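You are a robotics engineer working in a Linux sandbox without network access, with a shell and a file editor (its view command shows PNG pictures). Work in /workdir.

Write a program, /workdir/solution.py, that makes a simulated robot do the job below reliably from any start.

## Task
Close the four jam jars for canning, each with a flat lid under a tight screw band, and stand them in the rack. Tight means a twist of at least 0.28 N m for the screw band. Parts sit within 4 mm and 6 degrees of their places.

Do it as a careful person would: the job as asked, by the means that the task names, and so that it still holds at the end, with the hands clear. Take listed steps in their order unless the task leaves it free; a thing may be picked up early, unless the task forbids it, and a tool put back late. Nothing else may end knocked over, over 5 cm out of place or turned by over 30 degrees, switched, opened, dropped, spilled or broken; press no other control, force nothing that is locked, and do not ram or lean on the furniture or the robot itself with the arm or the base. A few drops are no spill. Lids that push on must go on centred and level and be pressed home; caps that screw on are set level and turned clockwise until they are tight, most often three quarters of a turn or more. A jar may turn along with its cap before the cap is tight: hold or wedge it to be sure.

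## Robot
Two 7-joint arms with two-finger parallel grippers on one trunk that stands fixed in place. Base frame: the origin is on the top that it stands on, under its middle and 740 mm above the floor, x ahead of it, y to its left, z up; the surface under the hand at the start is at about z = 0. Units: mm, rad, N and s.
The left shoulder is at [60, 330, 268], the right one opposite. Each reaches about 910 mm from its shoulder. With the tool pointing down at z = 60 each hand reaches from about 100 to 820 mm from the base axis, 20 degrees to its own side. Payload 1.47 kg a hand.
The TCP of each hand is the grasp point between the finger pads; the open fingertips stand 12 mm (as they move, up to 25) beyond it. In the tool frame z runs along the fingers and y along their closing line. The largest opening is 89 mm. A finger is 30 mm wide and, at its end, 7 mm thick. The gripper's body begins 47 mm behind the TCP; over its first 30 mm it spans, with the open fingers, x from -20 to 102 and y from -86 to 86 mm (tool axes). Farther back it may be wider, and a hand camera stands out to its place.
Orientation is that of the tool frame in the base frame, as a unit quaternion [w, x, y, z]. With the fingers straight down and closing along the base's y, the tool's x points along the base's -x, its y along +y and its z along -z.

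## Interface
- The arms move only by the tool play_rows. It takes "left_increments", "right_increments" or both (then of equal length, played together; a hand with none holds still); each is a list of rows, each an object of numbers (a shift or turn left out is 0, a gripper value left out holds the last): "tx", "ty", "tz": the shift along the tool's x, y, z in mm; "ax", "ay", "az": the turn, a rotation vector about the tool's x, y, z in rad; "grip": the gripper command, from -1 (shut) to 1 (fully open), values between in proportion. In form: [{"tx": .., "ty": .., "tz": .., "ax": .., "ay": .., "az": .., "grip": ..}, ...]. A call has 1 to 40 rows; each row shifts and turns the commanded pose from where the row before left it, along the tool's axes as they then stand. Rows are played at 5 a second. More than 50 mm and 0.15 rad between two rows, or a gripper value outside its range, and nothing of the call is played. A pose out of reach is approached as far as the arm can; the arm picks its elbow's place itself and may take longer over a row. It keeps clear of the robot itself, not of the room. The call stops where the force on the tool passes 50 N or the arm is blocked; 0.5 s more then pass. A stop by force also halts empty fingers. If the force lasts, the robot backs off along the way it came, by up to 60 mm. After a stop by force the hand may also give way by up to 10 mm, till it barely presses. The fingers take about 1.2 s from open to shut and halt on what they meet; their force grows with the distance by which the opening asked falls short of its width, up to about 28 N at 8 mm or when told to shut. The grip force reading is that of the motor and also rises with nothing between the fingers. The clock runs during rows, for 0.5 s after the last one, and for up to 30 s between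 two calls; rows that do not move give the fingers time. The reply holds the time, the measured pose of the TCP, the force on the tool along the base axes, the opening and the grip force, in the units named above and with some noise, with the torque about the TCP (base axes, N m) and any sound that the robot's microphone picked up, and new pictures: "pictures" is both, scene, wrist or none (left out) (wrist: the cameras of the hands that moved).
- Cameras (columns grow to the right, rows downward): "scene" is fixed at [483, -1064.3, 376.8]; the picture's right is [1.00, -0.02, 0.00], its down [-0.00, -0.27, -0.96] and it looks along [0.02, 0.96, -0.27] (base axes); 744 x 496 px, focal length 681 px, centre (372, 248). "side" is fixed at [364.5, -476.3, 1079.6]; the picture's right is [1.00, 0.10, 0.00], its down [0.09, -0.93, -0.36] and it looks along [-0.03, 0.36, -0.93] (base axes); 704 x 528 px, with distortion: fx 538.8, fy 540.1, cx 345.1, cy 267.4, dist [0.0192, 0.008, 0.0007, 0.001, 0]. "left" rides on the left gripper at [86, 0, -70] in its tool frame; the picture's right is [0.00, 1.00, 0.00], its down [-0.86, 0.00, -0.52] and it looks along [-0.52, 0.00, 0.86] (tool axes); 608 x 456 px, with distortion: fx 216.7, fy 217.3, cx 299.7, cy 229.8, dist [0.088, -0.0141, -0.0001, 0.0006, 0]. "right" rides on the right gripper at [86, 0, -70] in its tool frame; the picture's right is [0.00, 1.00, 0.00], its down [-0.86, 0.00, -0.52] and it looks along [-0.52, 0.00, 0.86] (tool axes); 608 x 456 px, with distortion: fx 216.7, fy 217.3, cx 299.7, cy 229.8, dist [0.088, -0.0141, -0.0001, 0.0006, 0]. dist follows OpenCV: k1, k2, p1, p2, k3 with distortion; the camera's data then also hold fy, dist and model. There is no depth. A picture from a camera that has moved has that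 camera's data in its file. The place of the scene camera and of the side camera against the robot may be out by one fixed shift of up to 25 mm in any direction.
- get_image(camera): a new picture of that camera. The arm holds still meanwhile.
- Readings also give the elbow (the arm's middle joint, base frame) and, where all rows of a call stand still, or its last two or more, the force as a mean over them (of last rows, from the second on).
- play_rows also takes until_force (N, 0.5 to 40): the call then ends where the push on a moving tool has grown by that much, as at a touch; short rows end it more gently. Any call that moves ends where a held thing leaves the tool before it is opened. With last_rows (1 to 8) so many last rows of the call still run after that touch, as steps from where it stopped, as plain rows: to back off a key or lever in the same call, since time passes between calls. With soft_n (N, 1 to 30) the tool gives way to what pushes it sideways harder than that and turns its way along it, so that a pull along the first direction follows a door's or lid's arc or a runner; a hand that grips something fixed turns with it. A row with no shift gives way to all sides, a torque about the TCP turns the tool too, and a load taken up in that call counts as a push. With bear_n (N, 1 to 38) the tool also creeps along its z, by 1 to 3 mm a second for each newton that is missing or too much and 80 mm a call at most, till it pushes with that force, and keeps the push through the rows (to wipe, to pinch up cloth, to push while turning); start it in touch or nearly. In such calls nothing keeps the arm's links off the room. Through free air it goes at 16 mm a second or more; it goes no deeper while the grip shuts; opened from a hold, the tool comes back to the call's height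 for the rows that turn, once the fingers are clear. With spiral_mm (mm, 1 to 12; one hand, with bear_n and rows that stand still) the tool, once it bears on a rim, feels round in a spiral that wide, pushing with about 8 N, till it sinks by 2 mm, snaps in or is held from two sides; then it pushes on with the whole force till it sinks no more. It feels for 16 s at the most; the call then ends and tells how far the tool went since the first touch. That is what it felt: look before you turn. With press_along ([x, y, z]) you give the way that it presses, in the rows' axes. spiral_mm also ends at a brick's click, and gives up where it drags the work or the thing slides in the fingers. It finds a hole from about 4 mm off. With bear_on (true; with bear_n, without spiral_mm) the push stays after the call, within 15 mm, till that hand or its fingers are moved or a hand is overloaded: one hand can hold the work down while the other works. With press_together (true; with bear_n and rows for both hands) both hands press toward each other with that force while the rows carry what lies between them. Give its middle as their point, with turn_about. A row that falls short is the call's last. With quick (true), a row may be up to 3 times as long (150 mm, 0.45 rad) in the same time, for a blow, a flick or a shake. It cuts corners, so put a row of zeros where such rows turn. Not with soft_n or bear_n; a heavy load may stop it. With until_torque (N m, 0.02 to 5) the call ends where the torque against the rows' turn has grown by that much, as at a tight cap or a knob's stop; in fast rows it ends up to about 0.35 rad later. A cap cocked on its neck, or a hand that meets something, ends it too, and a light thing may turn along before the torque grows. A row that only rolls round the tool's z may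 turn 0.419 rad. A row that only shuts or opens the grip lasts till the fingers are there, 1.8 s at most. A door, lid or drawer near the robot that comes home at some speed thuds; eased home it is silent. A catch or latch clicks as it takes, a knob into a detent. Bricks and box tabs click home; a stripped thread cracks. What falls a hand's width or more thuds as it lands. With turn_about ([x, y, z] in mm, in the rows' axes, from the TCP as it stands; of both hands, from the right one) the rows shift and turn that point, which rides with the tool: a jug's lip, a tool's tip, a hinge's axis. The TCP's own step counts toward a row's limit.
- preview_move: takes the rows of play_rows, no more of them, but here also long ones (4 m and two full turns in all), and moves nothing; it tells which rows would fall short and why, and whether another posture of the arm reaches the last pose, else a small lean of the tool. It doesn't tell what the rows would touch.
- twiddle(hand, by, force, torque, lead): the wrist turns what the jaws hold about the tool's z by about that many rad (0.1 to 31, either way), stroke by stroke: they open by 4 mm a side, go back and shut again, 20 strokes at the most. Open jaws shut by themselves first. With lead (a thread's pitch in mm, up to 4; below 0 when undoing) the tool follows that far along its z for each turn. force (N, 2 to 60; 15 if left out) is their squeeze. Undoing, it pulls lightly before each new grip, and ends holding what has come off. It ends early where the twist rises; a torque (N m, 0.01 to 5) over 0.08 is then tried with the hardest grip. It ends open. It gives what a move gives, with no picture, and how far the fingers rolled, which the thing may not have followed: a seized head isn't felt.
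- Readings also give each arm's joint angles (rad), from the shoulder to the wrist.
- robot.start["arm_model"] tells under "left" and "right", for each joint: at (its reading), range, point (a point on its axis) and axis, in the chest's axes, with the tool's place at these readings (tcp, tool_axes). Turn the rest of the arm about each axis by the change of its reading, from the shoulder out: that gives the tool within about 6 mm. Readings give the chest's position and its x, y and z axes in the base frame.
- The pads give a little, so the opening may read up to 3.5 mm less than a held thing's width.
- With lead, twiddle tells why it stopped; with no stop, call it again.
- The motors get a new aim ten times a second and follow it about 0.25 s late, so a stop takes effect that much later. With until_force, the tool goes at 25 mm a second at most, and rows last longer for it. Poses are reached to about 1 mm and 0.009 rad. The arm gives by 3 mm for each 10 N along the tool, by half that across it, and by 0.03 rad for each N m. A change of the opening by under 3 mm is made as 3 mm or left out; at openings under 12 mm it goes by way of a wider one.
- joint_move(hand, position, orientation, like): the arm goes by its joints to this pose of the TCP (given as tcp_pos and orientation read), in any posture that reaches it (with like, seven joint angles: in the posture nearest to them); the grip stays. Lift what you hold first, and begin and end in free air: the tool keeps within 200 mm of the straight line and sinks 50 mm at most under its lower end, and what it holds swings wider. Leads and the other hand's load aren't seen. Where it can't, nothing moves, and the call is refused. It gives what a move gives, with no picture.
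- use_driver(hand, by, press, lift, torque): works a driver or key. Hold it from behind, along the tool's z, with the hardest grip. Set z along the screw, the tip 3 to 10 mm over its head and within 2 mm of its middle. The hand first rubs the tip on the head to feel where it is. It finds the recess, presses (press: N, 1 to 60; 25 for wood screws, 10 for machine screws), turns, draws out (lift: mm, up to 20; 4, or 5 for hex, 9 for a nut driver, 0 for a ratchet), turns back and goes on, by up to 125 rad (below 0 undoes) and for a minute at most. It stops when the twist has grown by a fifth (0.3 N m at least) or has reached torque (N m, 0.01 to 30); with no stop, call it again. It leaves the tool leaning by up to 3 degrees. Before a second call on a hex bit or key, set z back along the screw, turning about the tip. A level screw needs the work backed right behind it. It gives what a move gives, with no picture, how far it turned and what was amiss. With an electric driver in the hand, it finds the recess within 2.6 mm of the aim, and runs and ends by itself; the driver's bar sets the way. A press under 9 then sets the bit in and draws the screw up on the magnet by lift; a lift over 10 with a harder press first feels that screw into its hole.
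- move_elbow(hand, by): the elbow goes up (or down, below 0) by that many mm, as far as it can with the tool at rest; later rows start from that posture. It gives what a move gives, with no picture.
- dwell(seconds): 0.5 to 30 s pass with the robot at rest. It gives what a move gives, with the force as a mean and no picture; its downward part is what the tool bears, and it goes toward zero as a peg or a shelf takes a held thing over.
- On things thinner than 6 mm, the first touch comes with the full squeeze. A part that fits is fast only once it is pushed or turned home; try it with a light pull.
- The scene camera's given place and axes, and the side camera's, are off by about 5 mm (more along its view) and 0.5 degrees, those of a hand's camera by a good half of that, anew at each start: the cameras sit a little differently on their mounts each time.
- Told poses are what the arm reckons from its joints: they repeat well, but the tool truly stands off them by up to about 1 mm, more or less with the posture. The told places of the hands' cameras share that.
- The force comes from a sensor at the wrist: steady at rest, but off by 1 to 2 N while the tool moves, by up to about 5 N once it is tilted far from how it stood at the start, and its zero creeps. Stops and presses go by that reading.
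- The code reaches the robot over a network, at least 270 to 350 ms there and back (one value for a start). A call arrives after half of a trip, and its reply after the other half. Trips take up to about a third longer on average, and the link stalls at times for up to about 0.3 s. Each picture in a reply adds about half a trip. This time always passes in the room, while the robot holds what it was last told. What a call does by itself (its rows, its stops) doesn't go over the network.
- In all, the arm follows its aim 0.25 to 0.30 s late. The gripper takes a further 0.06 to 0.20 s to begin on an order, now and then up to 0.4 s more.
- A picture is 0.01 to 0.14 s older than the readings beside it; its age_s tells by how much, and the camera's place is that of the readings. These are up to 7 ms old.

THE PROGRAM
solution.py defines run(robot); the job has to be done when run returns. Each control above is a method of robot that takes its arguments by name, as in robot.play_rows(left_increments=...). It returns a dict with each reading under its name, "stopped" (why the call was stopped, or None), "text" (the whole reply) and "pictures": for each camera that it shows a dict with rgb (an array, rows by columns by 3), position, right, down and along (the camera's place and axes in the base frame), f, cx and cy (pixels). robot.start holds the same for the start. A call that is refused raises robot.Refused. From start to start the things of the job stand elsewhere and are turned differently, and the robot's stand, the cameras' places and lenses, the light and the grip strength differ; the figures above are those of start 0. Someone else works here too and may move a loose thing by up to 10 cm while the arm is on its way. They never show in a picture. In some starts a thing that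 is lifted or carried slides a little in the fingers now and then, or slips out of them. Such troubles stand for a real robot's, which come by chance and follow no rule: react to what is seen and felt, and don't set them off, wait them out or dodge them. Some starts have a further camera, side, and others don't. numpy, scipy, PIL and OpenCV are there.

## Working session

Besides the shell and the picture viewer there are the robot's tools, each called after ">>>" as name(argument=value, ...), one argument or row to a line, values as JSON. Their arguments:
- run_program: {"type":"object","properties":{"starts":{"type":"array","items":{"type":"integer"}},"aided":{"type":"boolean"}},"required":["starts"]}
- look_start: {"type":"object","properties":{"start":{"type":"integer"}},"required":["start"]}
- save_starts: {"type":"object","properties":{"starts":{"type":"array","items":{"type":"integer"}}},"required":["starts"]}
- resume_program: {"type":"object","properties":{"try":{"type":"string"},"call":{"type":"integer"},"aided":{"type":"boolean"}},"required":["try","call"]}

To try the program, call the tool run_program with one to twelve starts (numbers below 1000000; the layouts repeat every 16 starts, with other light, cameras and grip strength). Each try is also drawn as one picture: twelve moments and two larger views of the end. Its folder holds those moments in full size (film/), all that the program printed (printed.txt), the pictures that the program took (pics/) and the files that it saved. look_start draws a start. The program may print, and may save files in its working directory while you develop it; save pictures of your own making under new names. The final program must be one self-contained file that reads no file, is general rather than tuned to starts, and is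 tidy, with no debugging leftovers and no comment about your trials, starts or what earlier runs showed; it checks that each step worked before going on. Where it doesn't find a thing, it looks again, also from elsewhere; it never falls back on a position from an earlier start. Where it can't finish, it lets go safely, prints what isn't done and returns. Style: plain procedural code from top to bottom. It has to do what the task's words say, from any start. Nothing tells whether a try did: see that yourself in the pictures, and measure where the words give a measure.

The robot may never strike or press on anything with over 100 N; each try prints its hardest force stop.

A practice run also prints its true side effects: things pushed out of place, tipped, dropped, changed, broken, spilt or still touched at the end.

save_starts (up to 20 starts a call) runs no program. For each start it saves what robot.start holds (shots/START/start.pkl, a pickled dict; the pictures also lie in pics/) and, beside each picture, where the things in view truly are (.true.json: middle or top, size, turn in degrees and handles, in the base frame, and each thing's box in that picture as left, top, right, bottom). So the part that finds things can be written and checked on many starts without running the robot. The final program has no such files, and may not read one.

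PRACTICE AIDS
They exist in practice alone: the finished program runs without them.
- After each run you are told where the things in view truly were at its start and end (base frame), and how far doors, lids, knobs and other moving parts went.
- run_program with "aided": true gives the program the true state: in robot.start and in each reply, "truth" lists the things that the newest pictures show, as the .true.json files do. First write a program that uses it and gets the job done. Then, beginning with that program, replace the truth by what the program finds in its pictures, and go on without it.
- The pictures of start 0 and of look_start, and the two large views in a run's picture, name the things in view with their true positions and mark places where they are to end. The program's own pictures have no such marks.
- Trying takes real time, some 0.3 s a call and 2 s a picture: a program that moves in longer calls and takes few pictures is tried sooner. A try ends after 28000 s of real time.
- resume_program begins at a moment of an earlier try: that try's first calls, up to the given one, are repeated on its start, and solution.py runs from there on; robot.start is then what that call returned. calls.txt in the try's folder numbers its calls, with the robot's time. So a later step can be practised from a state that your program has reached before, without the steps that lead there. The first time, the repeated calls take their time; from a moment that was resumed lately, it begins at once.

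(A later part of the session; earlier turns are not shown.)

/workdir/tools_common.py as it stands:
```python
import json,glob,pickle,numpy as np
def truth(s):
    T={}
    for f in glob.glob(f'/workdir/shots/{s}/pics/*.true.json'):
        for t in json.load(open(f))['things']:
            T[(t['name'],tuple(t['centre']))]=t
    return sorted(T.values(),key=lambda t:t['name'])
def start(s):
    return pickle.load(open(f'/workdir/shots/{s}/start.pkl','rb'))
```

```bash
cd /workdir; cat parts/p55_things* parts/p58_look* parts/p59_survey*
```

```text
# ---------------------------------------------------------------- jars, lids and bands

def edge_points(picture, rims, top, axes, reach):
    """Rays to the sharpest edges near a thing's expected rims, each with its rim's radius and depth."""
    spokes = heading(np.arange(0, 2 * np.pi, 0.08)) @ axes.T
    facing = (spokes * (picture["position"] - top - rims[0][1] * spokes)).sum(1) > 0
    steps, found = np.arange(-reach, reach + 0.01, 0.1), []
    for mix, radius, near, far in rims:
        depths = np.where(facing, near, far)
        points = top - depths[:, None, None] * axes[:, 2] + (radius + steps)[:, None] * spokes[:, None]
        profiles = sample(picture["tones"], project(picture, points)) @ mix
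        falls = np.nan_to_num(-ndimage.gaussian_filter1d(profiles, 5, order=1, mode="nearest"))
        rays = points[np.arange(len(spokes)), falls.argmax(1)] - picture["position"]
        found.append(np.column_stack([rays, np.full(len(rays), radius), depths])[falls.max(1) > 0.003])
    return np.vstack(found), len(rims) * len(spokes)


def trace(picture, aspect, top, axes=np.eye(3), free=2):
    """Fit a thing's rims to a picture: its top, its axes and the share of the rims that fits.

    The first so many of x, y, z, the tilt about y and the tilt about x are free.
    """
    def errors(change):
        change = np.pad(change, (0, 5 - free))
        normal = (axes @ turn([change[4], change[3], 0]))[:, 2]
        middles = top + axes @ change[:3] - edges[:, 4:] * normal - picture["position"]
        return length(edges[:, :3] * (middles @ normal / (edges[:, :3] @ normal))[:, None] - middles) - edges[:, 3]

    for reach in (5.5, 3.0, 2.0):
        edges, count = edge_points(picture, RIMS[aspect], top, axes, reach)
        if len(edges) < count / 4:
            return top, axes, 0.0
        fit = least_squares(errors, np.zeros(free), loss="cauchy", f_scale=reach / 7, x_scale=[1, 1, 1, 0.03, 0.03][:free])
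        change = np.pad(fit.x, (0, 5 - free))
        top, axes = top + axes @ change[:3], axes @ turn([change[4], change[3], 0])
    return top, axes, (np.abs(fit.fun) < 0.7).sum() / count


def spot(pictures, kind, middle, reach, least, doubt=0.03):
    """Places at the height of middle at which the top of such a thing seems to be, with their scores.

    Steep views count most; where the views add up to less than doubt, the score is lowered.
    """
    cell, (colour, rings) = 3.0 if reach > 300 else 1.5, MARKS[kind]
    grid = patch(middle, reach, cell)
    total, weights = np.zeros((2, *grid.shape[:2]))
    for picture in pictures:
        image, rays = masked(picture, picture[colour]), picture["position"] - grid
        layers = {depth: sample(image, project(picture, grid - depth * UP)) for depth in {ring[1] for ring in rings}}
        scores = sum(share * ring_mean(layers[depth], inner / cell, outer / cell) for share, depth, inner, outer in rings)
        steepness = np.isfinite(scores) * (rays[..., 2] / length(rays)) ** 4
        total, weights = total + steepness * np.nan_to_num(scores), weights + steepness
    scores = total / np.maximum(weights, doubt)
    return [(grid[cell], scores[cell]) for cell in peaks(scores, least, 30 / cell)]


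# ---------------------------------------------------------------- looking closely

def snap(hand):
    picture = develop(call("get_image", camera=hand)["pictures"][hand], hand)
    if state["leaflet"] is not None:
        hide_leaflet(picture)
    return picture


def face(thing):
    """The kind of part that a thing shows from above."""
    return ("jar", "lid", "band")[min(thing["stage"], BANDED)] if thing["kind"] == "jar" else thing["kind"]


def check_hold(hand, picture):
    """Measure how a held lid or band sits in the fingers. False where it has tilted much in them."""
    hold, place, tool = state["holds"][hand], place_of(hand), axes_of(hand)
    kind, up = face(hold["thing"]), tool @ tool_down(0.0, hold["lean"])[2]
    known, level = place + tool @ hold["offset"], np.stack([np.cross(tool[:, 1], up), tool[:, 1], up], 1)
    aspect = "held lid" if kind == "lid" else kind
    fits = [trace(picture, aspect, known, level, 4)]
    if fits[0][2] < SURE[kind] + 0.25:
        fits += [trace(picture, aspect, known + level @ [x, 0, z], level @ turn([0, tilt, 0]), 4)
                 for x, z, tilt in itertools.product((-8, 0, 8), (-5, 0), (-0.2, 0, 0.2))]
    top, axes, share = max(fits, key=lambda fit: fit[2])
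    if share < SURE[kind] or (top - place) @ tool[:, 2] > tip_length(hold["width"]) + 3:
        return True
    tilt, sunk = np.arcsin(axes[:, 2] @ level[:, 0]) - SEEMING_TILT[kind], (known - top) @ up
    if hold["lean"] > 0.3 or kind == "lid" and abs(tilt) < 0.05 and abs(sunk) < 2.5:
        top, tilt = trace(picture, aspect, top + sunk * up, level)[0], 0.0
    hold.update(offset=(top - place) @ tool, lean=hold["lean"] - tilt)
    return abs(tilt) < 0.1


def follow_things(picture, middle, target):
    """Note which of the things in a picture have been moved. False where one has."""
    calm = True
    for kind, z in {(face(thing), thing["top"][2]) for thing in lying() if thing["stage"] != RACKED}:
        places = [place for place, _ in spot([picture], kind, at_height(middle, z), 240, 0.68)]
        gone = [thing for thing in lying() if (face(thing), thing["top"][2]) == (kind, z)
                and all(apart(thing["top"], place) > (22 if kind == "jar" else 10) for place in places)]
        for thing in sorted(gone, key=lambda thing: thing is not target):
            strays = [place for place in places if apart(place, thing["top"]) < 125
                      and all(apart(place, other["top"]) > 45 for other in lying() if other is not thing)]
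            for top, _, share in (trace(picture, kind, place) for place in strays):
                if share > SURE[kind]:
                    calm &= apart(top, thing["top"]) < 8
                    thing["top"] = top
                    break
    return calm


def move_rack(pose):
    state.update(rack=pose, rack_found=True)
    for jar in racked():
        jar["top"] = ring_top(jar["ring"])


def follow_rack(picture, wanted):
    """Note where the rack stands. False where it has been moved."""
    hide_jars(picture)
    fit = fit_rack(picture, state["rack"], 210)
    shift = fit and apart(placed(fit["pose"], RINGS), placed(state["rack"], RINGS)).max()
    if not fit or len(fit["numbers"]) < (7 if not wanted else 3 if shift < 8 else 4):
        if wanted:
            state["rack_found"] = False
            raise Trouble("the rack is not where it was")
        return True
    if wanted or shift > 8:
        move_rack(fit["pose"])
    return shift < 8


def pinpoint(picture, thing):
    """Measure from close by where a thing lies and which way up. False where it is well off the place known so far."""
    kind, known = face(thing), thing["top"]
    marks = [place for z in {known[2], *levels(thing)}
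             for place, _ in spot([picture], kind, at_height(known, z), 60, 0.55) if apart(place, known) < 28]
    aspects = [kind] if thing["kind"] == "jar" else [kind, "upturned " + kind]
    top, _, share, aspect = max(((*trace(picture, aspect, guess), aspect) for aspect in aspects for guess in [known] + marks),
                                key=lambda fit: fit[2])
    if kind != "jar":
        other, _, other_share = trace(picture, aspect, top, free=5)
        if other_share > max(share + 0.2, 0.7):
            top, share = at_height(other, max(other[2], HEIGHT[kind])), other_share
    if share < SURE[kind] - 0.15 * any(apart(place, top) < 5 for place in marks):
        thing["found"] = False
        raise Trouble(f"the {thing['kind']} is not where it was")
    thing.update(top=top, upturned=aspect != kind)
    return length(top - known) < 8


def look(hand, target):
    """Take a picture, and measure the hand's load and the target in it. False where anything has moved much."""
    picture, hold = snap(hand), state["holds"][hand]
    calm = not hold or face(hold["thing"]) == "jar" or hold["thing"]["upturned"] or check_hold(hand, picture)
    calm &= follow_things(picture, place_of(hand), target)
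    if isinstance(target, dict):
        calm &= pinpoint(picture, target)
    return follow_rack(picture, target == "rack") and calm


# ---------------------------------------------------------------- looking around

def handiest(place):
    return sorted(HANDS, key=lambda hand: abs(apart(place, state["arms"][hand]["shoulder"]) - 450))


def toward(hand, place, z):
    """The point at a height that lies as nearly above a place as the hand gets with ease."""
    shoulder = state["arms"][hand]["shoulder"]
    reach = np.clip(apart(place, shoulder), 320, 740 - 0.85 * z)
    return at_height(shoulder + reach * heading(bearing(place - shoulder)), z)


def look_around(hand, place, rolls):
    """Pictures from a place, with the camera turned from outward by each of the rolls that it can reach."""
    rest(OTHER[hand])
    hold, pictures = state["holds"][hand], []
    for roll in sorted(rolls, reverse=bool(joints(hand)[6] * MIRROR[hand] < 0)):
        yaws = bearing(place - state["arms"][hand]["shoulder"]) + roll + np.array([0, 0.4, -0.4])
        axes = np.array([tool_down(yaw, hold["lean"] if hold else 0.0, yaw) for yaw in yaws])
        ways = ways_through(hand, [(np.tile(place, (3, 1)), axes, opening_of(hand), hold)], balls_now(OTHER[hand]))
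        ways = sorted((way for way in ways if way["room"] > 8), key=lambda way: way["cost"] + 5 * (way["choice"] > 0))
        if ways and travel(hand, ways[0]["postures"][0]):
            pictures.append(snap(hand))
    return pictures


def learn_room():
    """Find the leaflet and the wall, with the hands only raised and turned on the spot. Gives the pictures."""
    first = [develop(raw, camera) for camera, raw in state["robot"].start["pictures"].items() if camera != "side"]
    pictures = []
    for hand in HANDS:
        call("move_elbow", hand=hand, by=300)
        rise(hand, 360, 40)
    for hand in HANDS:
        for roll in sorted((-2.1, 0.0, 2.1), reverse=bool(joints(hand)[6] > 0)):
            postures = np.linspace(joints(hand), [*joints(hand)[:6], roll], 12)
            if ball_gap(*arm_balls(hand, postures, opening_of(hand))[:2], *balls_now(OTHER[hand])[:2]).min() > 2 * ARM_GAP:
                screw(hand, MIRROR[hand] * (roll - postures[0, 6]), 0.0, 0.3, np.zeros(3))
                pictures.append(snap(hand))
    state["leaflet"] = find_leaflet(first + pictures)
    for picture in first + pictures:
        hide_leaflet(picture)
    state["wall"] = find_wall(first + pictures, state["leaflet"])
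    state["rests"] = {hand: find_rest(hand) for hand in HANDS}
    return pictures


def find_rack(pictures):
    """Note the rack's pose from the picture that shows most of its dots, where one shows enough."""
    for picture in pictures:
        if "rack" not in picture:
            picture["rack"] = (fit_rack(picture, at_height(picture["position"], 0), 450) if state["rack"] is None
                               else fit_rack(picture, state["rack"], 260))
    fits = sorted((picture["rack"] for picture in pictures if picture["rack"]), key=lambda fit: -len(fit["numbers"]))
    if fits and len(fits[0]["numbers"]) >= max(9 - 2 * len(racked()), 4):
        move_rack(fits[0]["pose"] if racked() else turn_to_handles(pictures, fits[0]["pose"]))


def calibrate(hand):
    """Measure how a hand's camera sits on its mount, from views of the rack from all sides. Gives the pictures."""
    for z in (150, 220, 320):
        pictures = look_around(hand, toward(hand, state["rack"], z), (-2.35, -0.8, 0.8, 2.35))
        fits = [fit for fit in (fit_rack(picture, state["rack"], 210) for picture in pictures)
                if fit and len(fit["numbers"]) >= 7]
        if len(fits) >= 3:
            mount, pose, error = fit_mount(fits)
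            if error < 0.6 and length(mount[:3]) < 15:
                state["mounts"][hand] = mount
                move_rack(turn_to_handles(pictures, pose))
                return pictures
    raise Trouble(f"the {hand} camera's views of the rack do not agree")


def levels(thing):
    """The heights at which a thing's top may be found; the last one is that on the bare table."""
    if thing["kind"] == "jar":
        return (JAR_TOPS[thing["stage"]],)
    return (LID_ON_STAND, HEIGHT["lid"]) if thing["kind"] == "lid" else (HEIGHT["band"],)


def wipe(pictures, things):
    """Take the colours of things out of the pictures, so that they cannot pass for other things."""
    for picture, thing in itertools.product(pictures, things):
        for kind in MARKS if thing["kind"] == "jar" else [thing["kind"]]:
            cover(picture[MARKS[kind][0]], picture, drum(thing, 4))


def take_stock(pictures):
    """Give the missing things the places at which the pictures show their like, the plainest first."""
    (normal, distance), least = state["wall"], 0.62 - 0.05 * min(state["searches"], SEARCHES)
    for picture in pictures:
        remount(picture, state["mounts"][picture["camera"]])
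    wipe(pictures, lying())
    sightings = [(score, kind, top) for kind, z in {(face(thing), z) for thing in missing() for z in levels(thing)}
                 for top, score in spot(pictures, kind, np.array([350, 0, z]), 720, least, 0.3) if top @ normal < distance]
    for _, kind, top in sorted(sightings, key=lambda sighting: -sighting[0]):
        alike = [thing for thing in missing() if face(thing) == kind and top[2] in levels(thing)]
        if (alike and all(apart(top, thing["top"]) > 35 for thing in lying())
                and any(apart(place, top) < 10 for place, _ in spot(pictures, kind, top, 54, least - 0.07, 0.3))):
            thing = min(alike, key=lambda thing: apart(thing["top"], top))
            thing.update(top=top, found=True)
            wipe(pictures, [thing])
            if top[2] == LID_ON_STAND:
                state["stands"].append((at_height(top, LID_ON_STAND - HEIGHT["lid"]), 28))
            else:
                state["footprints"].append(top)


def survey(pictures):
    """Look from one place after another, first near what has got lost, till the rack and all the things are found."""
    lost = [thing["top"] for thing in missing() if thing["top"].any()]
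    if state["rack"] is not None and not state["rack_found"]:
        lost.insert(0, state["rack"])
    lookouts = [(hand, toward(hand, place, 250)) for place in lost for hand in handiest(place)]
    if state["searches"] < SEARCHES:
        lookouts += [(hand, np.array([x, -MIRROR[hand] * y, 330.0 - 40 * state["searches"]]))
                     for x, y in LOOKOUTS for hand in HANDS]
    for hand, place in lookouts:
        if (missing() or not state["rack_found"]) and not state["holds"][OTHER[hand]]:
            pictures = pictures[-18:] + look_around(hand, place, (-2.2, 0.0, 2.2))
            if not state["rack_found"]:
                find_rack(pictures)
            if state["rack"] is not None:
                for camera in HANDS:
                    pictures += [] if camera in state["mounts"] else calibrate(camera)
                take_stock(pictures)
    state["searches"] = state["searches"] + 1 if missing() or not state["rack_found"] else 0
    if state["rack"] is None:
        raise Trouble("the rack is not to be seen")


def search_again():
    """Have the table searched once more. A jar that does not show as it should may have lost its topmost part."""
    for jar in missing():
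        if jar["stage"] in (LIDDED, BANDED):
            jar["stage"] -= 1
            state["things"].append(new_thing(NEXT_PART[jar["stage"]], jar["top"], False))
    survey([])


def check_rack():
    """Take a last look at the jars in the rack."""
    unseen = racked()
    for hand in handiest(state["rack"]):
        if unseen:
            pictures = look_around(hand, toward(hand, state["rack"], 240), (0.0, 2.4))
            sightings = spot(pictures, "band", at_height(state["rack"], JAR_TOPS[RACKED]), 150, 0.6)
            unseen = [jar for jar in unseen if all(apart(top, jar["top"]) > 8 for top, _ in sightings)]
    for jar in unseen:
        jar.update(stage=TIGHTENED, found=False)
    if unseen:
        raise Trouble("not all jars are seen in their rings")
```

```bash
cd /workdir; cat parts/p40_cam* parts/p45_room* parts/p50_rack*; cat dev/log.py dev/flip.py dev/sh.sh dev/build.py dev/ed.py
```

```text
# ---------------------------------------------------------------- pictures

def project(picture, points):
    """Pixel places of points; those that the lens cannot show land far outside."""
    local = (points - picture["position"]) @ picture["axes"]
    depth = np.maximum(local[..., 2], 1e-6)
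    x, y = local[..., 0] / depth, local[..., 1] / depth
    square = x * x + y * y
    k1, k2, p1, p2, k3 = picture.get("dist", np.zeros(5))
    gain = 1 + square * (k1 + square * (k2 + square * k3))
    column = picture["cx"] + picture["f"] * (x * gain + 2 * p1 * x * y + p2 * (square + 2 * x * x))
    row = picture["cy"] + picture["fy"] * (y * gain + 2 * p2 * x * y + p1 * (square + 2 * y * y))
    return np.where((square < 3.5)[..., None], np.stack([column, row], -1), -1e4)


def sample(image, pixels):
    """Values of a float image at pixel places; not a number outside it."""
    grid = pixels.reshape(-1, pixels.shape[-2], 2).astype(np.float32)
    values = [cv2.remap(image, part, None, cv2.INTER_LINEAR, borderValue=(np.nan,) * 4)
              for part in np.array_split(grid, len(grid) // 30000 + 1)]
    return np.concatenate(values).reshape(pixels.shape[:-1] + image.shape[2:])


def ramp(values, zero, one):
    return np.clip((values - zero) / (one - zero), 0, 1)


def cover(mask, picture, points):
    """Clear the mask where the convex body through the points shows in the picture."""
    pixels = project(picture, points).reshape(-1, 2)
    pixels = pixels[pixels[:, 0] > -9e3]
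    if len(pixels) > 2:
        cv2.fillConvexPoly(mask, cv2.convexHull(pixels.astype(np.int32)), 0)


def clear_of_robot(picture):
    """Mask of the pixels that show neither the robot nor what it holds."""
    mask = np.ones(picture["rgb"].shape[:2], np.uint8)
    bodies = [(state["post"][:, 1:4], state["post"][:, 4])]
    for hand in HANDS:
        middles, radii, links = balls_now(hand)
        bodies.append((middles[0], radii))
        cover(mask, picture, middles[0, links == 8])
    rays = np.array([ray for ray in itertools.product((-1, 0, 1), repeat=3) if any(ray)], float)
    rays /= length(rays)[:, None]
    for middles, radii in bodies:
        for middle, radius in zip(middles, radii):
            if length(middle - picture["position"]) > radius + 25:
                cover(mask, picture, middle + (1.05 * radius + 3) * rays)
    return mask


def hues(picture):
    """How much redder, yellower, warmer and lighter than the table's wood each pixel is."""
    r, g, b = np.log(picture["tones"]).transpose(2, 0, 1)
    return r - g, 2 * g - r - b, r - b, g.copy()


def develop(raw, camera):
    """A picture with its colours as ratios to those of the table's wood, and with maps of the things' colours."""
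    picture = dict(raw, camera=camera, fy=raw.get("fy", raw["f"]))
    picture["told"] = (np.array(raw["position"]), np.stack([raw["right"], raw["down"], raw["along"]], 1))
    remount(picture, state["mounts"].get(camera, np.zeros(6)))
    picture["clear"] = clear_of_robot(picture)
    logs = np.log(cv2.GaussianBlur(raw["rgb"].astype(np.float32), (0, 0), 0.7) + 6)
    across = np.stack(np.meshgrid(np.arange(50, 750, 10), np.arange(-400, 400, 10), [0]), -1)[:, :, 0]
    table = sample(np.dstack([logs, picture["clear"]]), project(picture, across)).reshape(-1, 4)
    table = table[table[:, 3] == 1, :3]
    if len(table) < 100:
        table = logs[picture["clear"] > 0]
    red, blue = table[:, 0] - table[:, 1], table[:, 2] - table[:, 1]
    brown = (red > 0.14) & (red < 0.65) & (blue < -0.08)
    picture["tones"] = np.exp(logs - np.median(table[brown] if brown.sum() > 30 else table, 0))
    red, yellow, warm, light = hues(picture)
    picture.update(gold=ramp(yellow, 0.08, 0.18) * ramp(red, 0.02, -0.04), jam=ramp(yellow, -0.12, -0.25),
                   steel=ramp(warm, -0.2, -0.5) * ramp(np.abs(yellow + 0.03), 0.19, 0.1) * ramp(light, -0.7, -0.2))
    return picture


def remount(picture, mount):
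    """Correct the camera's told place by a shift and a turn in its own axes."""
    position, axes = picture["told"]
    picture["position"] = position + axes @ mount[:3]
    picture["axes"] = axes @ turn(mount[3:])


def masked(picture, image):
    return np.where(picture["clear"] > 0, image, np.nan).astype(np.float32)


def patch(middle, reach, cell):
    """A level square grid of points."""
    steps = np.arange(-reach, reach + cell / 2, cell)
    return middle + np.stack(np.meshgrid(steps, steps, [0.0]), -1)[:, :, 0]


def ring_mean(values, inner, outer):
    """For each cell of a grid, the mean over a ring round it; not a number where much of the ring is unseen."""
    radii = length(patch(0, int(outer), 1))
    ring = ((radii >= inner) & (radii <= outer)).astype(np.float32)
    total, seen = (cv2.filter2D(layer.astype(np.float32), -1, ring / ring.sum(), borderType=cv2.BORDER_CONSTANT)
                   for layer in (np.nan_to_num(values), np.isfinite(values)))
    return total / np.where(seen > 0.7, seen, np.nan)


def peaks(scores, least, spacing):
    """Cells of a grid whose score is the best far around, the highest first."""
    scores = np.nan_to_num(scores) + 1e-6 * chance.random(scores.shape)
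    cells = np.argwhere((scores > least) & (scores == ndimage.maximum_filter(scores, 2 * int(spacing) + 1)))
    return sorted(map(tuple, cells), key=lambda cell: -scores[cell])


def placed(poses, points):
    """Points of a body set down at each of the poses (x, y, yaw)."""
    x, y, yaw = np.moveaxis(np.asarray(poses, float)[..., None], -2, 0)
    u, v, w = points.T
    return np.stack([x + u * np.cos(yaw) - v * np.sin(yaw), y + u * np.sin(yaw) + v * np.cos(yaw), w + 0 * x], -1)


def climb(score, guess, steps, rounds):
    """Pattern search: the best parameters near a guess and their score."""
    pattern = np.array(list(itertools.product((0, -1, 1), repeat=len(steps)))) * steps
    for _ in range(8 * rounds):
        scores = score(guess + pattern)
        guess = guess + pattern[scores.argmax()]
        if scores.argmax() == 0:
            pattern, rounds = pattern / 2, rounds - 1
            if rounds == 0:
                break
    return guess, scores.max()


# ---------------------------------------------------------------- the room

def contrast(pictures, images, inside, outside):
    """Mean step of the images from points outside an outline to those inside, over all pictures."""
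    return sum(np.nan_to_num(sample(image, project(picture, inside)) - sample(image, project(picture, outside)))
               for picture, image in zip(pictures, images)).mean(-1)


def find_leaflet(pictures):
    """Pose of the standing leaflet, from the outline of its pale sheet."""
    paper = [masked(picture, ramp(red, -0.08, -0.17) * ramp(yellow, 0.2, 0.1) * ramp(warm, -0.9, -0.7)
                    * ramp(cv2.dilate(light, None), -0.35, 0.35))
             for picture, (red, yellow, warm, light) in zip(pictures, map(hues, pictures))]
    share = np.linspace(0.06, 0.94, 12)[:, None]
    outline = np.vstack([SHEET[k - 1] + share * (SHEET[k] - SHEET[k - 1]) for k in range(4)])
    inward = np.repeat([SHEET[k - 2] - SHEET[k - 1] for k in range(4)], len(share), 0)
    inward /= length(inward)[:, None]

    def score(poses, widths):
        return sum(contrast(pictures, paper, placed(poses, outline + width * inward),
                            placed(poses, (outline - width * inward).clip([-999, -999, 0])))
                   for width in widths) / len(widths)

    poses = np.array(list(itertools.product(range(150, 900, 25), range(-600, 601, 25), np.arange(-3.1, 3.1, 0.13))))
    poses = poses[(heading(poses[:, 2] + np.pi / 2)[:, :2] * (poses[:, :2] - [150, 0])).sum(1) > 100]
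    leads = poses[np.argsort(-np.concatenate([score(batch, [25]) for batch in np.array_split(poses, 20)]))[:12]]
    return max((climb(lambda tried: score(tried, [5, 10, 18]), lead, [12, 12, 0.06], 3) for lead in leads),
               key=lambda fit: fit[1])[0]


def find_wall(pictures, leaflet):
    """Normal and distance of the table's back edge behind the leaflet, where the wall rises."""
    wood = [masked(picture, ramp(red, -0.22, -0.12) * ramp(yellow, 0.25, 0.15))
            for picture, (red, yellow, _, _) in zip(pictures, map(hues, pictures))]
    line = np.linspace(-750, 750, 100)[:, None] * [1, 0, 0]
    poses = np.array([(*(leaflet[:2] + back * heading(leaflet[2] + skew + np.pi / 2)[:2]), leaflet[2] + skew)
                      for back in range(96, 232, 4) for skew in np.arange(-0.33, 0.34, 0.015)])
    scores = sum(contrast(pictures, wood, placed(poses, line - [0, width, 0]), placed(poses, line + [0, width, 0]))
                 for width in (8, 20, 40))
    x, y, yaw = poses[scores.argmax()]
    normal = heading(yaw + np.pi / 2)
    return normal, max(normal @ [x, y, 0] - 10, *(normal @ arm["shoulder"] + 140 for arm in state["arms"].values()))


def hide_leaflet(picture):
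    """Keep the leaflet, whose drawings look like the things, out of the search."""
    corners = np.vstack([SHEET, SHEET[:2] * [1, -1, 1]]) * 1.03
    edges = np.vstack([np.linspace(a, b, 12) for a, b in itertools.combinations(corners, 2)])
    cover(picture["clear"], picture, placed(state["leaflet"], edges))


# ---------------------------------------------------------------- the rack

def ring_top(ring):
    return placed(state["rack"], RINGS)[ring] + JAR_TOPS[RACKED] * UP


def drum(thing, margin):
    """Points on an upright drum round a thing, from its top down to the table."""
    rim = thing["top"] + (RADIUS[thing["kind"]] + margin) * heading(np.arange(0, 6.2, 0.4))
    return np.vstack([rim, rim * [1, 1, 0]])


def hide_jars(picture):
    """Keep the jars, which may stand in front of the rack's dots, out of the search for these."""
    for jar in lying("jar"):
        cover(picture["clear"], picture, drum(jar, 1.5))


def find_dots(picture, middle, reach):
    """Places, at the height of the rack's plate, of dark dots on steel."""
    grid = patch(at_height(middle, DOTS[0, 2]), reach, 1.0)
    pixels = project(picture, grid)
    light, steel = (sample(masked(picture, image), pixels) for image in (hues(picture)[3], picture["steel"]))
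    around = ring_mean(light, 6.5, 9.5)
    dots = []
    for row, column in peaks((around - ring_mean(light, 0, 3.5)) * (ring_mean(steel, 6.5, 9.5) > 0.5), 0.6, 8):
        window = np.s_[max(row - 7, 0):row + 8, max(column - 7, 0):column + 8]
        dark = np.nan_to_num(ramp(np.exp(light[window] - around[row, column]), 0.65, 0.35))
        if dark.sum() > 15:
            dots.append(np.average(grid[window].reshape(-1, 3), 0, dark.ravel()))
    return np.reshape(dots, (-1, 3))


def fit_rack(picture, middle, reach):
    """The rack's pose in a picture with the pixel places and the numbers of its dots, or None."""
    dots = find_dots(picture, middle, reach)
    poses = []
    for a, b in np.argwhere(np.abs(cdist(dots, dots) - apart(DOTS[0], DOTS[1])) < 3):
        for k in range(4):
            yaw = bearing(dots[b] - dots[a]) - bearing(DOTS[(k + 1) % 4] - DOTS[k])
            poses.append([*(dots[a] - placed([0, 0, yaw], DOTS)[k])[:2], yaw])
    if not poses:
        return None
    poses = np.array(poses)
    poses[:, 2] = middle[2] + wrap(4 * (poses[:, 2] - middle[2])) / 4
    gaps = length(placed(poses, DOTS)[:, :, None] - dots)
    plate = project(picture, placed(poses, patch(PLATE_TOP * UP, 70, 14).reshape(-1, 3)))
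    wood = np.nan_to_num(sample(masked(picture, np.hypot(*hues(picture)[:2]) < 0.1), plate)).mean(1)
    best = (ramp(gaps.min(2), 10, 3).sum(1) - 6 * wood - apart(poses, middle) / reach).argmax()
    numbers = np.flatnonzero(gaps[best].min(1) < 8)
    if len(numbers) < 3 or wood[best] > 0.25:
        return None
    dots = dots[gaps[best, numbers].argmin(1)]
    pose = least_squares(lambda tried: (placed(tried, DOTS[numbers]) - dots).ravel(), poses[best],
                         loss="soft_l1", f_scale=0.4, x_scale=[1, 1, 0.02]).x
    return {"pose": pose, "pixels": project(picture, dots), "numbers": numbers, "picture": picture}


def fit_mount(fits):
    """The correction to a camera's mount with which its views of the rack agree, the rack's pose and the error left."""
    def errors(tried):
        for fit in fits:
            remount(fit["picture"], tried[:6])
        return np.concatenate([*((project(fit["picture"], placed(tried[6:], DOTS[fit["numbers"]])) - fit["pixels"]).ravel()
                                 for fit in fits), 0.2 * tried[:6] / scales[:6]])

    scales = np.array([3, 3, 3, 0.006, 0.006, 0.006, 3, 3, 0.02])
    best = least_squares(errors, [0] * 6 + list(fits[0]["pose"]), loss="soft_l1", f_scale=0.25, x_scale=scales).x
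    return best[:6], best[6:], np.percentile(np.abs(errors(best)), 80)


def turn_to_handles(pictures, pose):
    """The rack's pose, a quarter turn on where that puts its wire handles along x."""
    wires = np.array(list(itertools.product((-113, 113), range(-24, 25, 4), [51.0])))
    poses = np.array([pose, pose + np.pi / 2 * UP])
    return poses[np.argmax(sum(np.nan_to_num(sample(masked(picture, cv2.dilate(picture["steel"], np.ones((5, 5)))),
                                                    project(picture, placed(poses, wires)))).sum(1)
                               for picture in pictures))]


# ================================================================ development wrapper
import time, pickle, traceback
np.set_printoptions(precision=1, suppress=True, linewidth=200)
DEV = {"n": 0, "pic": 0, "ctx": "", "truth": None, "t0": time.time()}
_call = call
def call(control, **a):
    t = time.time(); DEV["n"] += 1
    if state["reading"]["time"] > 2400: raise RuntimeError("time cap")
    h = a.get("hand") or a.get("camera") or ("left" if "left_increments" in a else "right" if "right_increments" in a else DEV.get("h", "left"))
    if h not in HANDS: h = "left"
    DEV["h"] = h
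    try: r = _call(control, **a)
    except state["robot"].Refused as e:
        print(f"  [{DEV['n']}] {control} {h[0]} REFUSED {str(e)[:200]}", np.round(a.get("position", 0)), np.round(a.get("like", 0), 2).tolist()); raise
    if control == "preview_move":
        if "fall short" in r["text"]: print(f"  [{DEV['n']}] PREVIEW", r["text"][:300])
    elif control == "get_image":
        DEV["truth"] = r.get("truth")
        raw = dict(r["pictures"][a["camera"]]); raw["rgb"] = cv2.imencode(".png", raw["rgb"])[1]
        DEV["pic"] += 1
        pickle.dump(dict(raw=raw, camera=a["camera"], reading={k: v for k, v in state["reading"].items() if k not in ("pictures", "truth")}, truth=r.get("truth"), ctx=DEV["ctx"], n=DEV["n"],
                         state={k: state.get(k) for k in ("things", "holds", "rack", "mounts", "leaflet", "wall", "stands")}, target=DEV.get("target")), open(f"p{DEV['pic']:03d}.pkl", "wb"))
        print(f"  [{DEV['n']}] picture p{DEV['pic']:03d} {a['camera']}")
    else:
        rows = a.get(h + "_increments", [])
        what = control[:5] + (f" grip{rows[0]['grip']:.2f}" if rows and "grip" in rows[0] else f" x{len(rows)}" if rows else "") + "".join(f" {k[6:]}{v}" for k, v in a.items() if k.startswith("until"))
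        ex = {k: v for k, v in r.items() if k not in DEV["keys"] and k != "truth" and "joints allow" not in k and "mean force" not in k and "stopped in" not in k}
        if control == "joint_move" and np.abs(joints(h) - a["like"]).max() > 0.08: ex["QERR"] = np.round(joints(h) - a["like"], 2).tolist()
        print(f"  [{DEV['n']}] {h[0]} {what} t={r['time']} p={r[h+'_tcp_pos']} yaw={np.degrees(bearing(axes_of(h)[:,0])):.0f} F={r.get(h+'_mean force') or r[h+'_force']} Tz={r[h+'_torque'][2]} w={r[h+'_gripper_width']} {(r['stopped'] or '').replace('the force on the tool changed by as much as was asked','F')[:110]}", ex or "")
    return r
def _spy(name):
    f = globals()[name]
    def w(*a):
        show = [f"{x['kind']}{x['top']}" if isinstance(x, dict) and "top" in x else len(x) if isinstance(x, (list, dict)) else x for x in a]
        DEV["ctx"] = name
        print(name.upper(), *show, f"(real {time.time() - DEV['t0']:.0f})")
        try: r = f(*a)
        except Trouble as e:
            print("TROUBLE in", name, e); raise
        if r is not None: print("   ->", name, (len(r), state["mounts"]) if isinstance(r, list) else r)
        return r
    globals()[name] = w
for _n in ("take", "put_lid", "run_band_down", "tighten", "twist_home", "stow", "set_aside", "survey", "make_safe", "calibrate", "learn_room", "check_rack", "search_again", "grip_anew", "lift_lid", "note_dropped", "turn_over"):
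    if _n in globals(): _spy(_n)
_lower = lower
def lower(hand, top, **k):
    r = _lower(hand, top, **k); print(f"   lower {top} -> {r:.1f}"); return r
def _true(near, reach=45):
    return [(t["name"].split()[-1], t["centre"], t["tilt"], t["yaw"]) for t in DEV["truth"] or [] if t["name"].split()[-1] in RADIUS and apart(np.array(t["centre"]), near) < reach]
_look = look
def look(hand, target):
    DEV["target"] = target; before = [(t, t["top"].copy()) for t in lying()]; r = _look(hand, target)
    for t, top in before:
        if length(t["top"] - top) > 8: print("   MOVED", t["kind"], top, t["top"], _true(t["top"]))
    if not r: print("   NOTCALM")
    return r
_pinpoint = pinpoint
def pinpoint(picture, thing):
    top = thing["top"].copy(); r = _pinpoint(picture, thing); print("   pin", thing["kind"] + " UPTURNED" * thing["upturned"], thing["top"], "by", thing["top"] - top, _true(thing["top"], 20)); return r
_check_hold = check_hold
def check_hold(hand, picture):
    h = state["holds"][hand]; o = h["offset"].copy(); l = h["lean"]; r = _check_hold(hand, picture)
    print("   SLID" if length(h["offset"] - o) > 2.8 or abs(h["lean"] - l) > 0.03 else "   hold", h["offset"], "by", h["offset"] - o, f"lean {h['lean']:.3f}", [(k, (np.array(c) - place_of(hand)) @ axes_of(hand), t, y) for k, c, t, y in _true(place_of(hand), 30) if c[2] > 95]); return r
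_take_stock = take_stock
def take_stock(pictures):
    m = missing(); _take_stock(pictures); print("   STOCK missing", len(missing()), *[f"{t['kind']}{t['stage'] or ''}{t['top'].round().astype(int).tolist()}" for t in m if t["found"]], "rack", state["rack"])
_resting_side = resting_side
def resting_side(hand, unloaded):
    r = _resting_side(hand, unloaded); print("   SIDE", np.round(r[:2], 2).tolist(), "torque", np.subtract(state["reading"][hand + "_torque"], unloaded).round(2).tolist(), state["reading"][hand + "_force"]); return r
_run = run
def run(robot):
    DEV["keys"] = set(robot.start)
    pickle.dump(robot.start, open("start.pkl", "wb"))
    try: _run(robot)
    except Exception: print("CRASH", traceback.format_exc())
    print(f"END real {time.time() - DEV['t0']:.0f}")
    print(" " * 2500)

_survey2 = survey
def survey(pictures):
    _survey2(pictures)
    if DEV.get("flipped"): return
    DEV["flipped"] = keep = []
    for kind in ("lid", "band"):
        _, hand, lean, part = min(((e + 3 * abs(l), h, l, p) for p in lying(kind) for h, l, e in takers(p)), key=lambda o: o[0])
        take(hand, part, lean); turn_over(hand); part["upturned"] = True; set_aside(OTHER[hand]); keep.append(part)
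    for t in lying("lid") + lying("band"):
        if not any(t is k for k in keep): t["fails"] = 3
    for t in keep: t.update(upturned=False, found=False, shifts=0)
    print("FLIPPED"); _survey2([])
_stow2 = stow
def stow(hand, ring):
    _stow2(hand, ring); raise RuntimeError("test over")
tidy(){ sed 's/; the commanded.*//; s/stopped in row/STOP/; s/ play_//; s/(left hand)//; s/(right hand)//; s/the torque grew by the amount asked//' | cut -c1-${1:-170}; }
export OMP_NUM_THREADS=1
brief(){ for d in "$@"; do echo "== $d $(grep -h 'twist_home' $d/printed.txt | awk '{printf "%.2f ", $3}') lower: $(grep -h '   lower' $d/printed.txt | awk '{printf "%s ", $NF}')"; grep -E "went wrong|MOVED|SLID|CRASH|Error|REFUSED|PREVIEW|Not done|All four|While clear" $d/printed.txt | cut -c1-${W:-200} | uniq -c | head -${N:-12}; done; }
import sys,glob,re
src='\n\n\n'.join(open(f).read().strip('\n') for f in sorted(glob.glob('/workdir/parts/p*.py')))+'\n'
for m in sys.argv[1:]:
    if m=='aided':
        sys.path.insert(0,'/workdir/dev'); from off import *
        W=[]
        for s in range(16):
            T=truth(s); L,(n,o),_=true_room(T)
            W.append(dict(leaflet=L.tolist(),wall=(n.tolist(),float(o)),rack=true_rack(T).tolist(),things=[(t['kind'],t['top'].tolist()) for t in true_things(T)]))
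        src+='WORLDS='+repr(W)+'\n'
    src+=open(f'/workdir/dev/{m}.py').read()
open('/workdir/solution.py','w').write(src); compile(src,'s','exec'); print(src.count('\n'),'lines')
def sub(f,*pairs):
    f='/workdir/parts/'+f+'.py' if '/' not in f else f
    s=open(f).read()
    for a,b in zip(pairs[::2],pairs[1::2]):
        assert s.count(a)==1,(s.count(a),a)
        s=s.replace(a,b)
    open(f,'w').write(s)
def redef(f,name,text):
    import re
    f='/workdir/parts/'+f+'.py'; s=open(f).read()
    m=re.search(r'^def '+name+r'\(.*?(?=^def |^# -----|\Z)',s,re.S|re.M)
    s=s[:m.start()]+(text.strip('\n')+'\n\n\n' if text.strip() else '')+s[m.end():]
    open(f,'w').write(s.rstrip('\n')+'\n\n')
```

```bash
cd /workdir; cat dev/off.py
```

```text
import sys,os,glob,time; sys.path[:0]=['/workdir/dev','/workdir']
from tools_common import *; from mont import mont
for f in sorted(glob.glob('/workdir/parts/p*.py')): exec(compile(open(f).read(),f,'exec'))
np.set_printoptions(precision=2,suppress=True,linewidth=170)
KIND={'flat lid':'lid','screw band':'band','strawberry jam jar':'jar'}
def boot(d):
    state.clear(); state.update(reading=d,arms={h:read_arm(d,h) for h in HANDS},mounts={},post=string_balls(POST_CAPSULES),holds={h:None for h in HANDS},things=[],stands=[],footprints=[],searches=0,rack=None,rack_found=False)
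def true_room(T):
    L=[t for t in T if t['name']=='leaflet'][0]; lids=[t for t in T if t['name']=='flat lid']
    C=np.mean([t['centre'] for t in lids],0)*[1,1,0]; n=heading(np.radians(lids[0]['yaw'])+np.pi/2)
    return np.array([*L['centre'][:2],np.radians(L['yaw'])]),(n,n@C+460),C
def true_things(T):
    return [new_thing(KIND.get(t['name'],'jar'),at_height(t['centre'],{'lid':25,'band':14.5,'jar':76}[KIND.get(t['name'],'jar')])) for t in T if t['name'] in KIND or 'jar' in t['name']]
def true_rack(T):
    R=[t for t in T if 'rack' in t['name']][0]; return np.array([*R['centre'][:2],np.radians(R['yaw'])])
def true_world(s):
    boot(start(s)); T=truth(s); state['leaflet'],state['wall'],_=true_room(T)
    state['things']=true_things(T); state['rack']=true_rack(T)
    state['stands']=[(at_height(t['top'],20),28) for t in lying('lid')]
    state['rests']={h:find_rest(h) for h in HANDS}
def loadp(f):
    D=pickle.load(open(f,'rb')); D['raw']['rgb']=cv2.imdecode(D['raw']['rgb'],1); return D
def runpics(run,ctx=None):
    out=[]
    for f in sorted(glob.glob(f'/workdir/runs/{run}/p[0-9]*.pkl')):
        D=loadp(f); D['f']=f[-8:-4]
        if ctx is None or D['ctx'] in ctx: out.append(D)
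    return out
def dev(D):
    state['reading']=D['reading']; state['holds']=D['state']['holds']; return develop(D['raw'],D['camera'])
def truths(D):
    """(kind, top centre, tilt) of true things in a logged picture"""
    out=[]
    for t in D['truth'] or []:
        k=t['name'].split()[-1]
        if k in RADIUS: out.append((k,at_height(t['centre'],t['foot_top_z'][1]),t['tilt']))
    return out
def startpics(s,cams=('left','right')):
    d=start(s); boot(d); return [develop(d['pictures'][c],c) for c in cams if c in d['pictures']]
def run7(s,ctx=None):
    true_world(s); state['mounts']=pickle.load(open('/workdir/dev/mounts007.pkl','rb'))[s]; return runpics(f'007_start{s}',ctx)
def crop(P,c,half=65,k=3,circles=()):
    u,v=project(P,np.array([c]))[0].round().astype(int); im=cv2.copyMakeBorder(P['rgb'],300,300,300,300,0)[v+300-half:v+300+half,u+300-half:u+300+half]
    im=cv2.resize(im,None,fx=k,fy=k,interpolation=cv2.INTER_CUBIC)
    for pts in circles:
        for q in (project(P,pts)-[u-half,v-half]+.5)*k-.5: cv2.circle(im,(int(round(q[0])),int(round(q[1]))),1,(0,255,255),-1)
    return im
circ=lambda c,r,n=24:c+r*heading(np.arange(n)*2*np.pi/n)
def runlog(run,ctx=None):
    """logged pictures of a real-vision run, with the state set for each"""
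    boot(pickle.load(open(f'/workdir/runs/{run}/start.pkl','rb')))
    Ds=runpics(run); mounts=Ds[-1]['state']['mounts']; last=Ds[-1]['state']
    for D in Ds:
        if ctx is None or D['ctx'] in ctx:
            state.update(D['state']); state.update(mounts=mounts,leaflet=last['leaflet'],wall=last['wall']); yield D,dev(D)
def pic(run,n):
    boot(pickle.load(open(f'/workdir/runs/{run}/start.pkl','rb'))); D=loadp(f'/workdir/runs/{run}/p{n:03d}.pkl'); state.update(D['state']); return dev(D)
def show(rows): cv2.imwrite('/workdir/view/m.png',np.vstack([np.hstack(r) for r in rows])[...,::-1])
```

```bash
cd /workdir; . dev/sh.sh; N=25 W=150 brief runs/015_*; grep -n "left the tool" runs/*/printed.txt | tidy 200 | head -30
```

```text
== runs/015_start0 0.57  lower: 0.8 -0.2 0.0 0.1 0.5 0.8 
      1    MOVED jar [254.   6.  76.] [329.2  12.1  76. ] [('jar', [330.0, 13.0, 38.0], 0, 153.0)]
      2 A step went wrong: the left arm was stopped on its way
      1    SLID [-0.7  0.   3. ] by [-0.6  0.  -5.3] lean 0.026 [('band', array([0.7, 0.4, 9.8]), 0, -57.0)]
      1 CRASH Traceback (most recent call last):
      1     _stow2(hand, ring); raise RuntimeError("test over")
      1 RuntimeError: test over
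== runs/015_start2  lower: 0.8 1.3 0.2 1.9 0.4 68.9 69.3 69.4 69.7 69.5 69.1 68.9 69.2 69.7 69.6 
      1 A step went wrong: the fingers missed the lid
      1 A step went wrong: the lid is not where it was
      1 A step went wrong: the fingers missed the lid
      1 A step went wrong: the band has not taken the thread
      1 A step went wrong: the jar is not where it was
      5 A step went wrong: the place for the band is not free
      1    SLID [-0.5  0.4  7. ] by [ 1.1  0.7 -0. ] lean -0.044 [('lid', array([-0. , -1.4, 14.8]), 2, 114.0), ('band', array([-0.5, -0.5, 14.8]), 2, 76.0)]
      1 A step went wrong: the place for the band is not free
      1    SLID [-1.2  0.8  7.1] by [-0.7  0.4  0.1] lean -0.130 [('lid', array([ 0.8, -0.9, 14.7]), 5, 155.0), ('band', array([ 1.2,  0.1, 14.7]), 5, 116.0)]
      2 A step went wrong: the place for the band is not free
      1    SLID [-1.  -0.3  6.3] by [ 0.5 -0.6 -0.4] lean -0.101 [('lid', array([ 0.4, -0.3, 13.9]), 3, -18.0), ('band', array([-0.6, -0. , 14. ]), 3, -57.0)]
      1 A step went wrong: the place for the band is not free
      1    SLID [-1.3  0.5  5.5] by [-0.4  0.8 -0.9] lean -0.059 [('lid', array([ 0.7, -0.3, 12.9]), 3, -174.0), ('band', array([-0.2, -0.5, 13. ]), 3, 147.0)
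      1 A step went wrong: the place for the band is not free
      9 A step went wrong: there is no room to put the band down
      3 While clearing the hands: there is no room to put the band down
      1 Not done: 4 of the jars are not closed tight and standing in the rack.
== runs/015_start3  lower: 0.8 1.3 -0.1 0.2 0.3 67.9 68.8 68.4 
      1 A step went wrong: the right hand was stopped on its way
      1    MOVED jar [ -37. -132.   76.] [ -57.9 -144.1   76. ] [('jar', [-57.0, -145.0, 38.0], 0, -137.0)]
      3 A step went wrong: the fingers missed the lid
      1   [258] joint_move l REFUSED it found no way there; nothing moved [ 312. -105.  135.] [1.58, 0.26, -0.56, 2.05, 0.17, 0.88, 2.13]
      1 A step went wrong: the band has not taken the thread
      1 A step went wrong: the jar is not where it was
      3 A step went wrong: the place for the band is not free
     15 A step went wrong: the left hand fell short
      4 While clearing the hands: the left hand fell short
      1 Not done: 4 of the jars are not closed tight and standing in the rack.
== runs/015_start6 0.42  lower: 1.0 0.3 0.5 0.4 0.5 0.1 
      1   [101] joint_move l REFUSED it found no way there; nothing moved [414.   8. 280.] [0.07, 0.32, 0.13, 2.06, 1.32, 1.75, -2.39]
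      1 A step went wrong: the right hand missed the lid
      2 A step went wrong: the fingers missed the lid
      1   [261] joint_move l REFUSED it found no way there; nothing moved [414.   7. 280.] [0.07, 0.32, 0.13, 2.06, 1.32, 1.75, -2.39]
      1 CRASH Traceback (most recent call last):
      1     _stow2(hand, ring); raise RuntimeError("test over")
      1 RuntimeError: test over
runs/011_start59/printed.txt:295:  [253] r joint t=608.4 p=[450.8, 28.2, 142.0] yaw=42 F=[-5.4, 3.8, 1.9] Tz=0.04 w=49.5 stopped : the held thing left the tool
runs/013_start67/printed.txt:1079:  [856] r grip0.12 t=1779.3 p=[148.2, -497.1, 26.2] yaw=-117 F=[0.03, 0.6, 2.65] Tz=-0.03 w=50.0 STOP 1 : the held thing left the tool
runs/013_start77/printed.txt:410:  [345] r grip-1.00 t=773.0 p=[24.9, -125.3, 26.9] yaw=-38 F=[0.1, -0.2, 5.97] Tz=0.02 w=0.0 STOP 1 : the held thing left the tool
runs/014_start92/printed.txt:69:  [58] l joint t=122.7 p=[559.7, 510.4, 135.2] yaw=-25 F=[-0.3, 0.0, 0.2] Tz=0.0 w=50.4 stopped : the held thing left the tool
runs/014_start92/printed.txt:215:  [173] l x6 t=376.8 p=[565.7, 524.2, 37.1] yaw=132 F=[-0.4, 0.0, 0.1] Tz=0.0 w=52.4 STOP 1 : the held thing left the tool
runs/014_start92/printed.txt:317:  [236] l x10 t=492.9 p=[606.3, 490.4, 200.0] yaw=16 F=[-0.2, 0.1, 0.3] Tz=-0.02 w=49.5 STOP 10 : the held thing left the tool
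runs/015_start0/printed.txt:173:  [156] l joint t=303.4 p=[99.0, 556.5, 420.1] yaw=80 F=[0.1, 0.6, -0.1] Tz=0.02 w=70.4 stopped : the held thing left the tool
runs/015_start3/printed.txt:72:  [63] r x5 t=117.2 p=[334.4, -69.5, 379.3] yaw=0 F=[-0.6, -0.3, -0.1] Tz=-0.1 w=69.9 STOP 4 : the held thing left the tool
runs/015_start3/printed.txt:226:  [196] l grip0.12 t=386.6 p=[257.0, -78.0, 24.4] yaw=-134 F=[0.07, 0.46, 2.97] Tz=0.0 w=50.0 STOP 1 : the held thing left the tool
runs/015_start6/printed.txt:197:  [178] l grip0.12 t=368.8 p=[482.0, 74.8, 25.0] yaw=-17 F=[-0.52, -0.26, 3.73] Tz=0.01 w=51.1 STOP 1 : the held thing left the tool
runs/015_start6/printed.txt:245:  [220] l grip0.12 t=454.4 p=[483.8, 78.7, 24.9] yaw=-17 F=[-0.13, -0.33, 3.44] Tz=0.01 w=50.3 STOP 1 : the held thing left the tool
```

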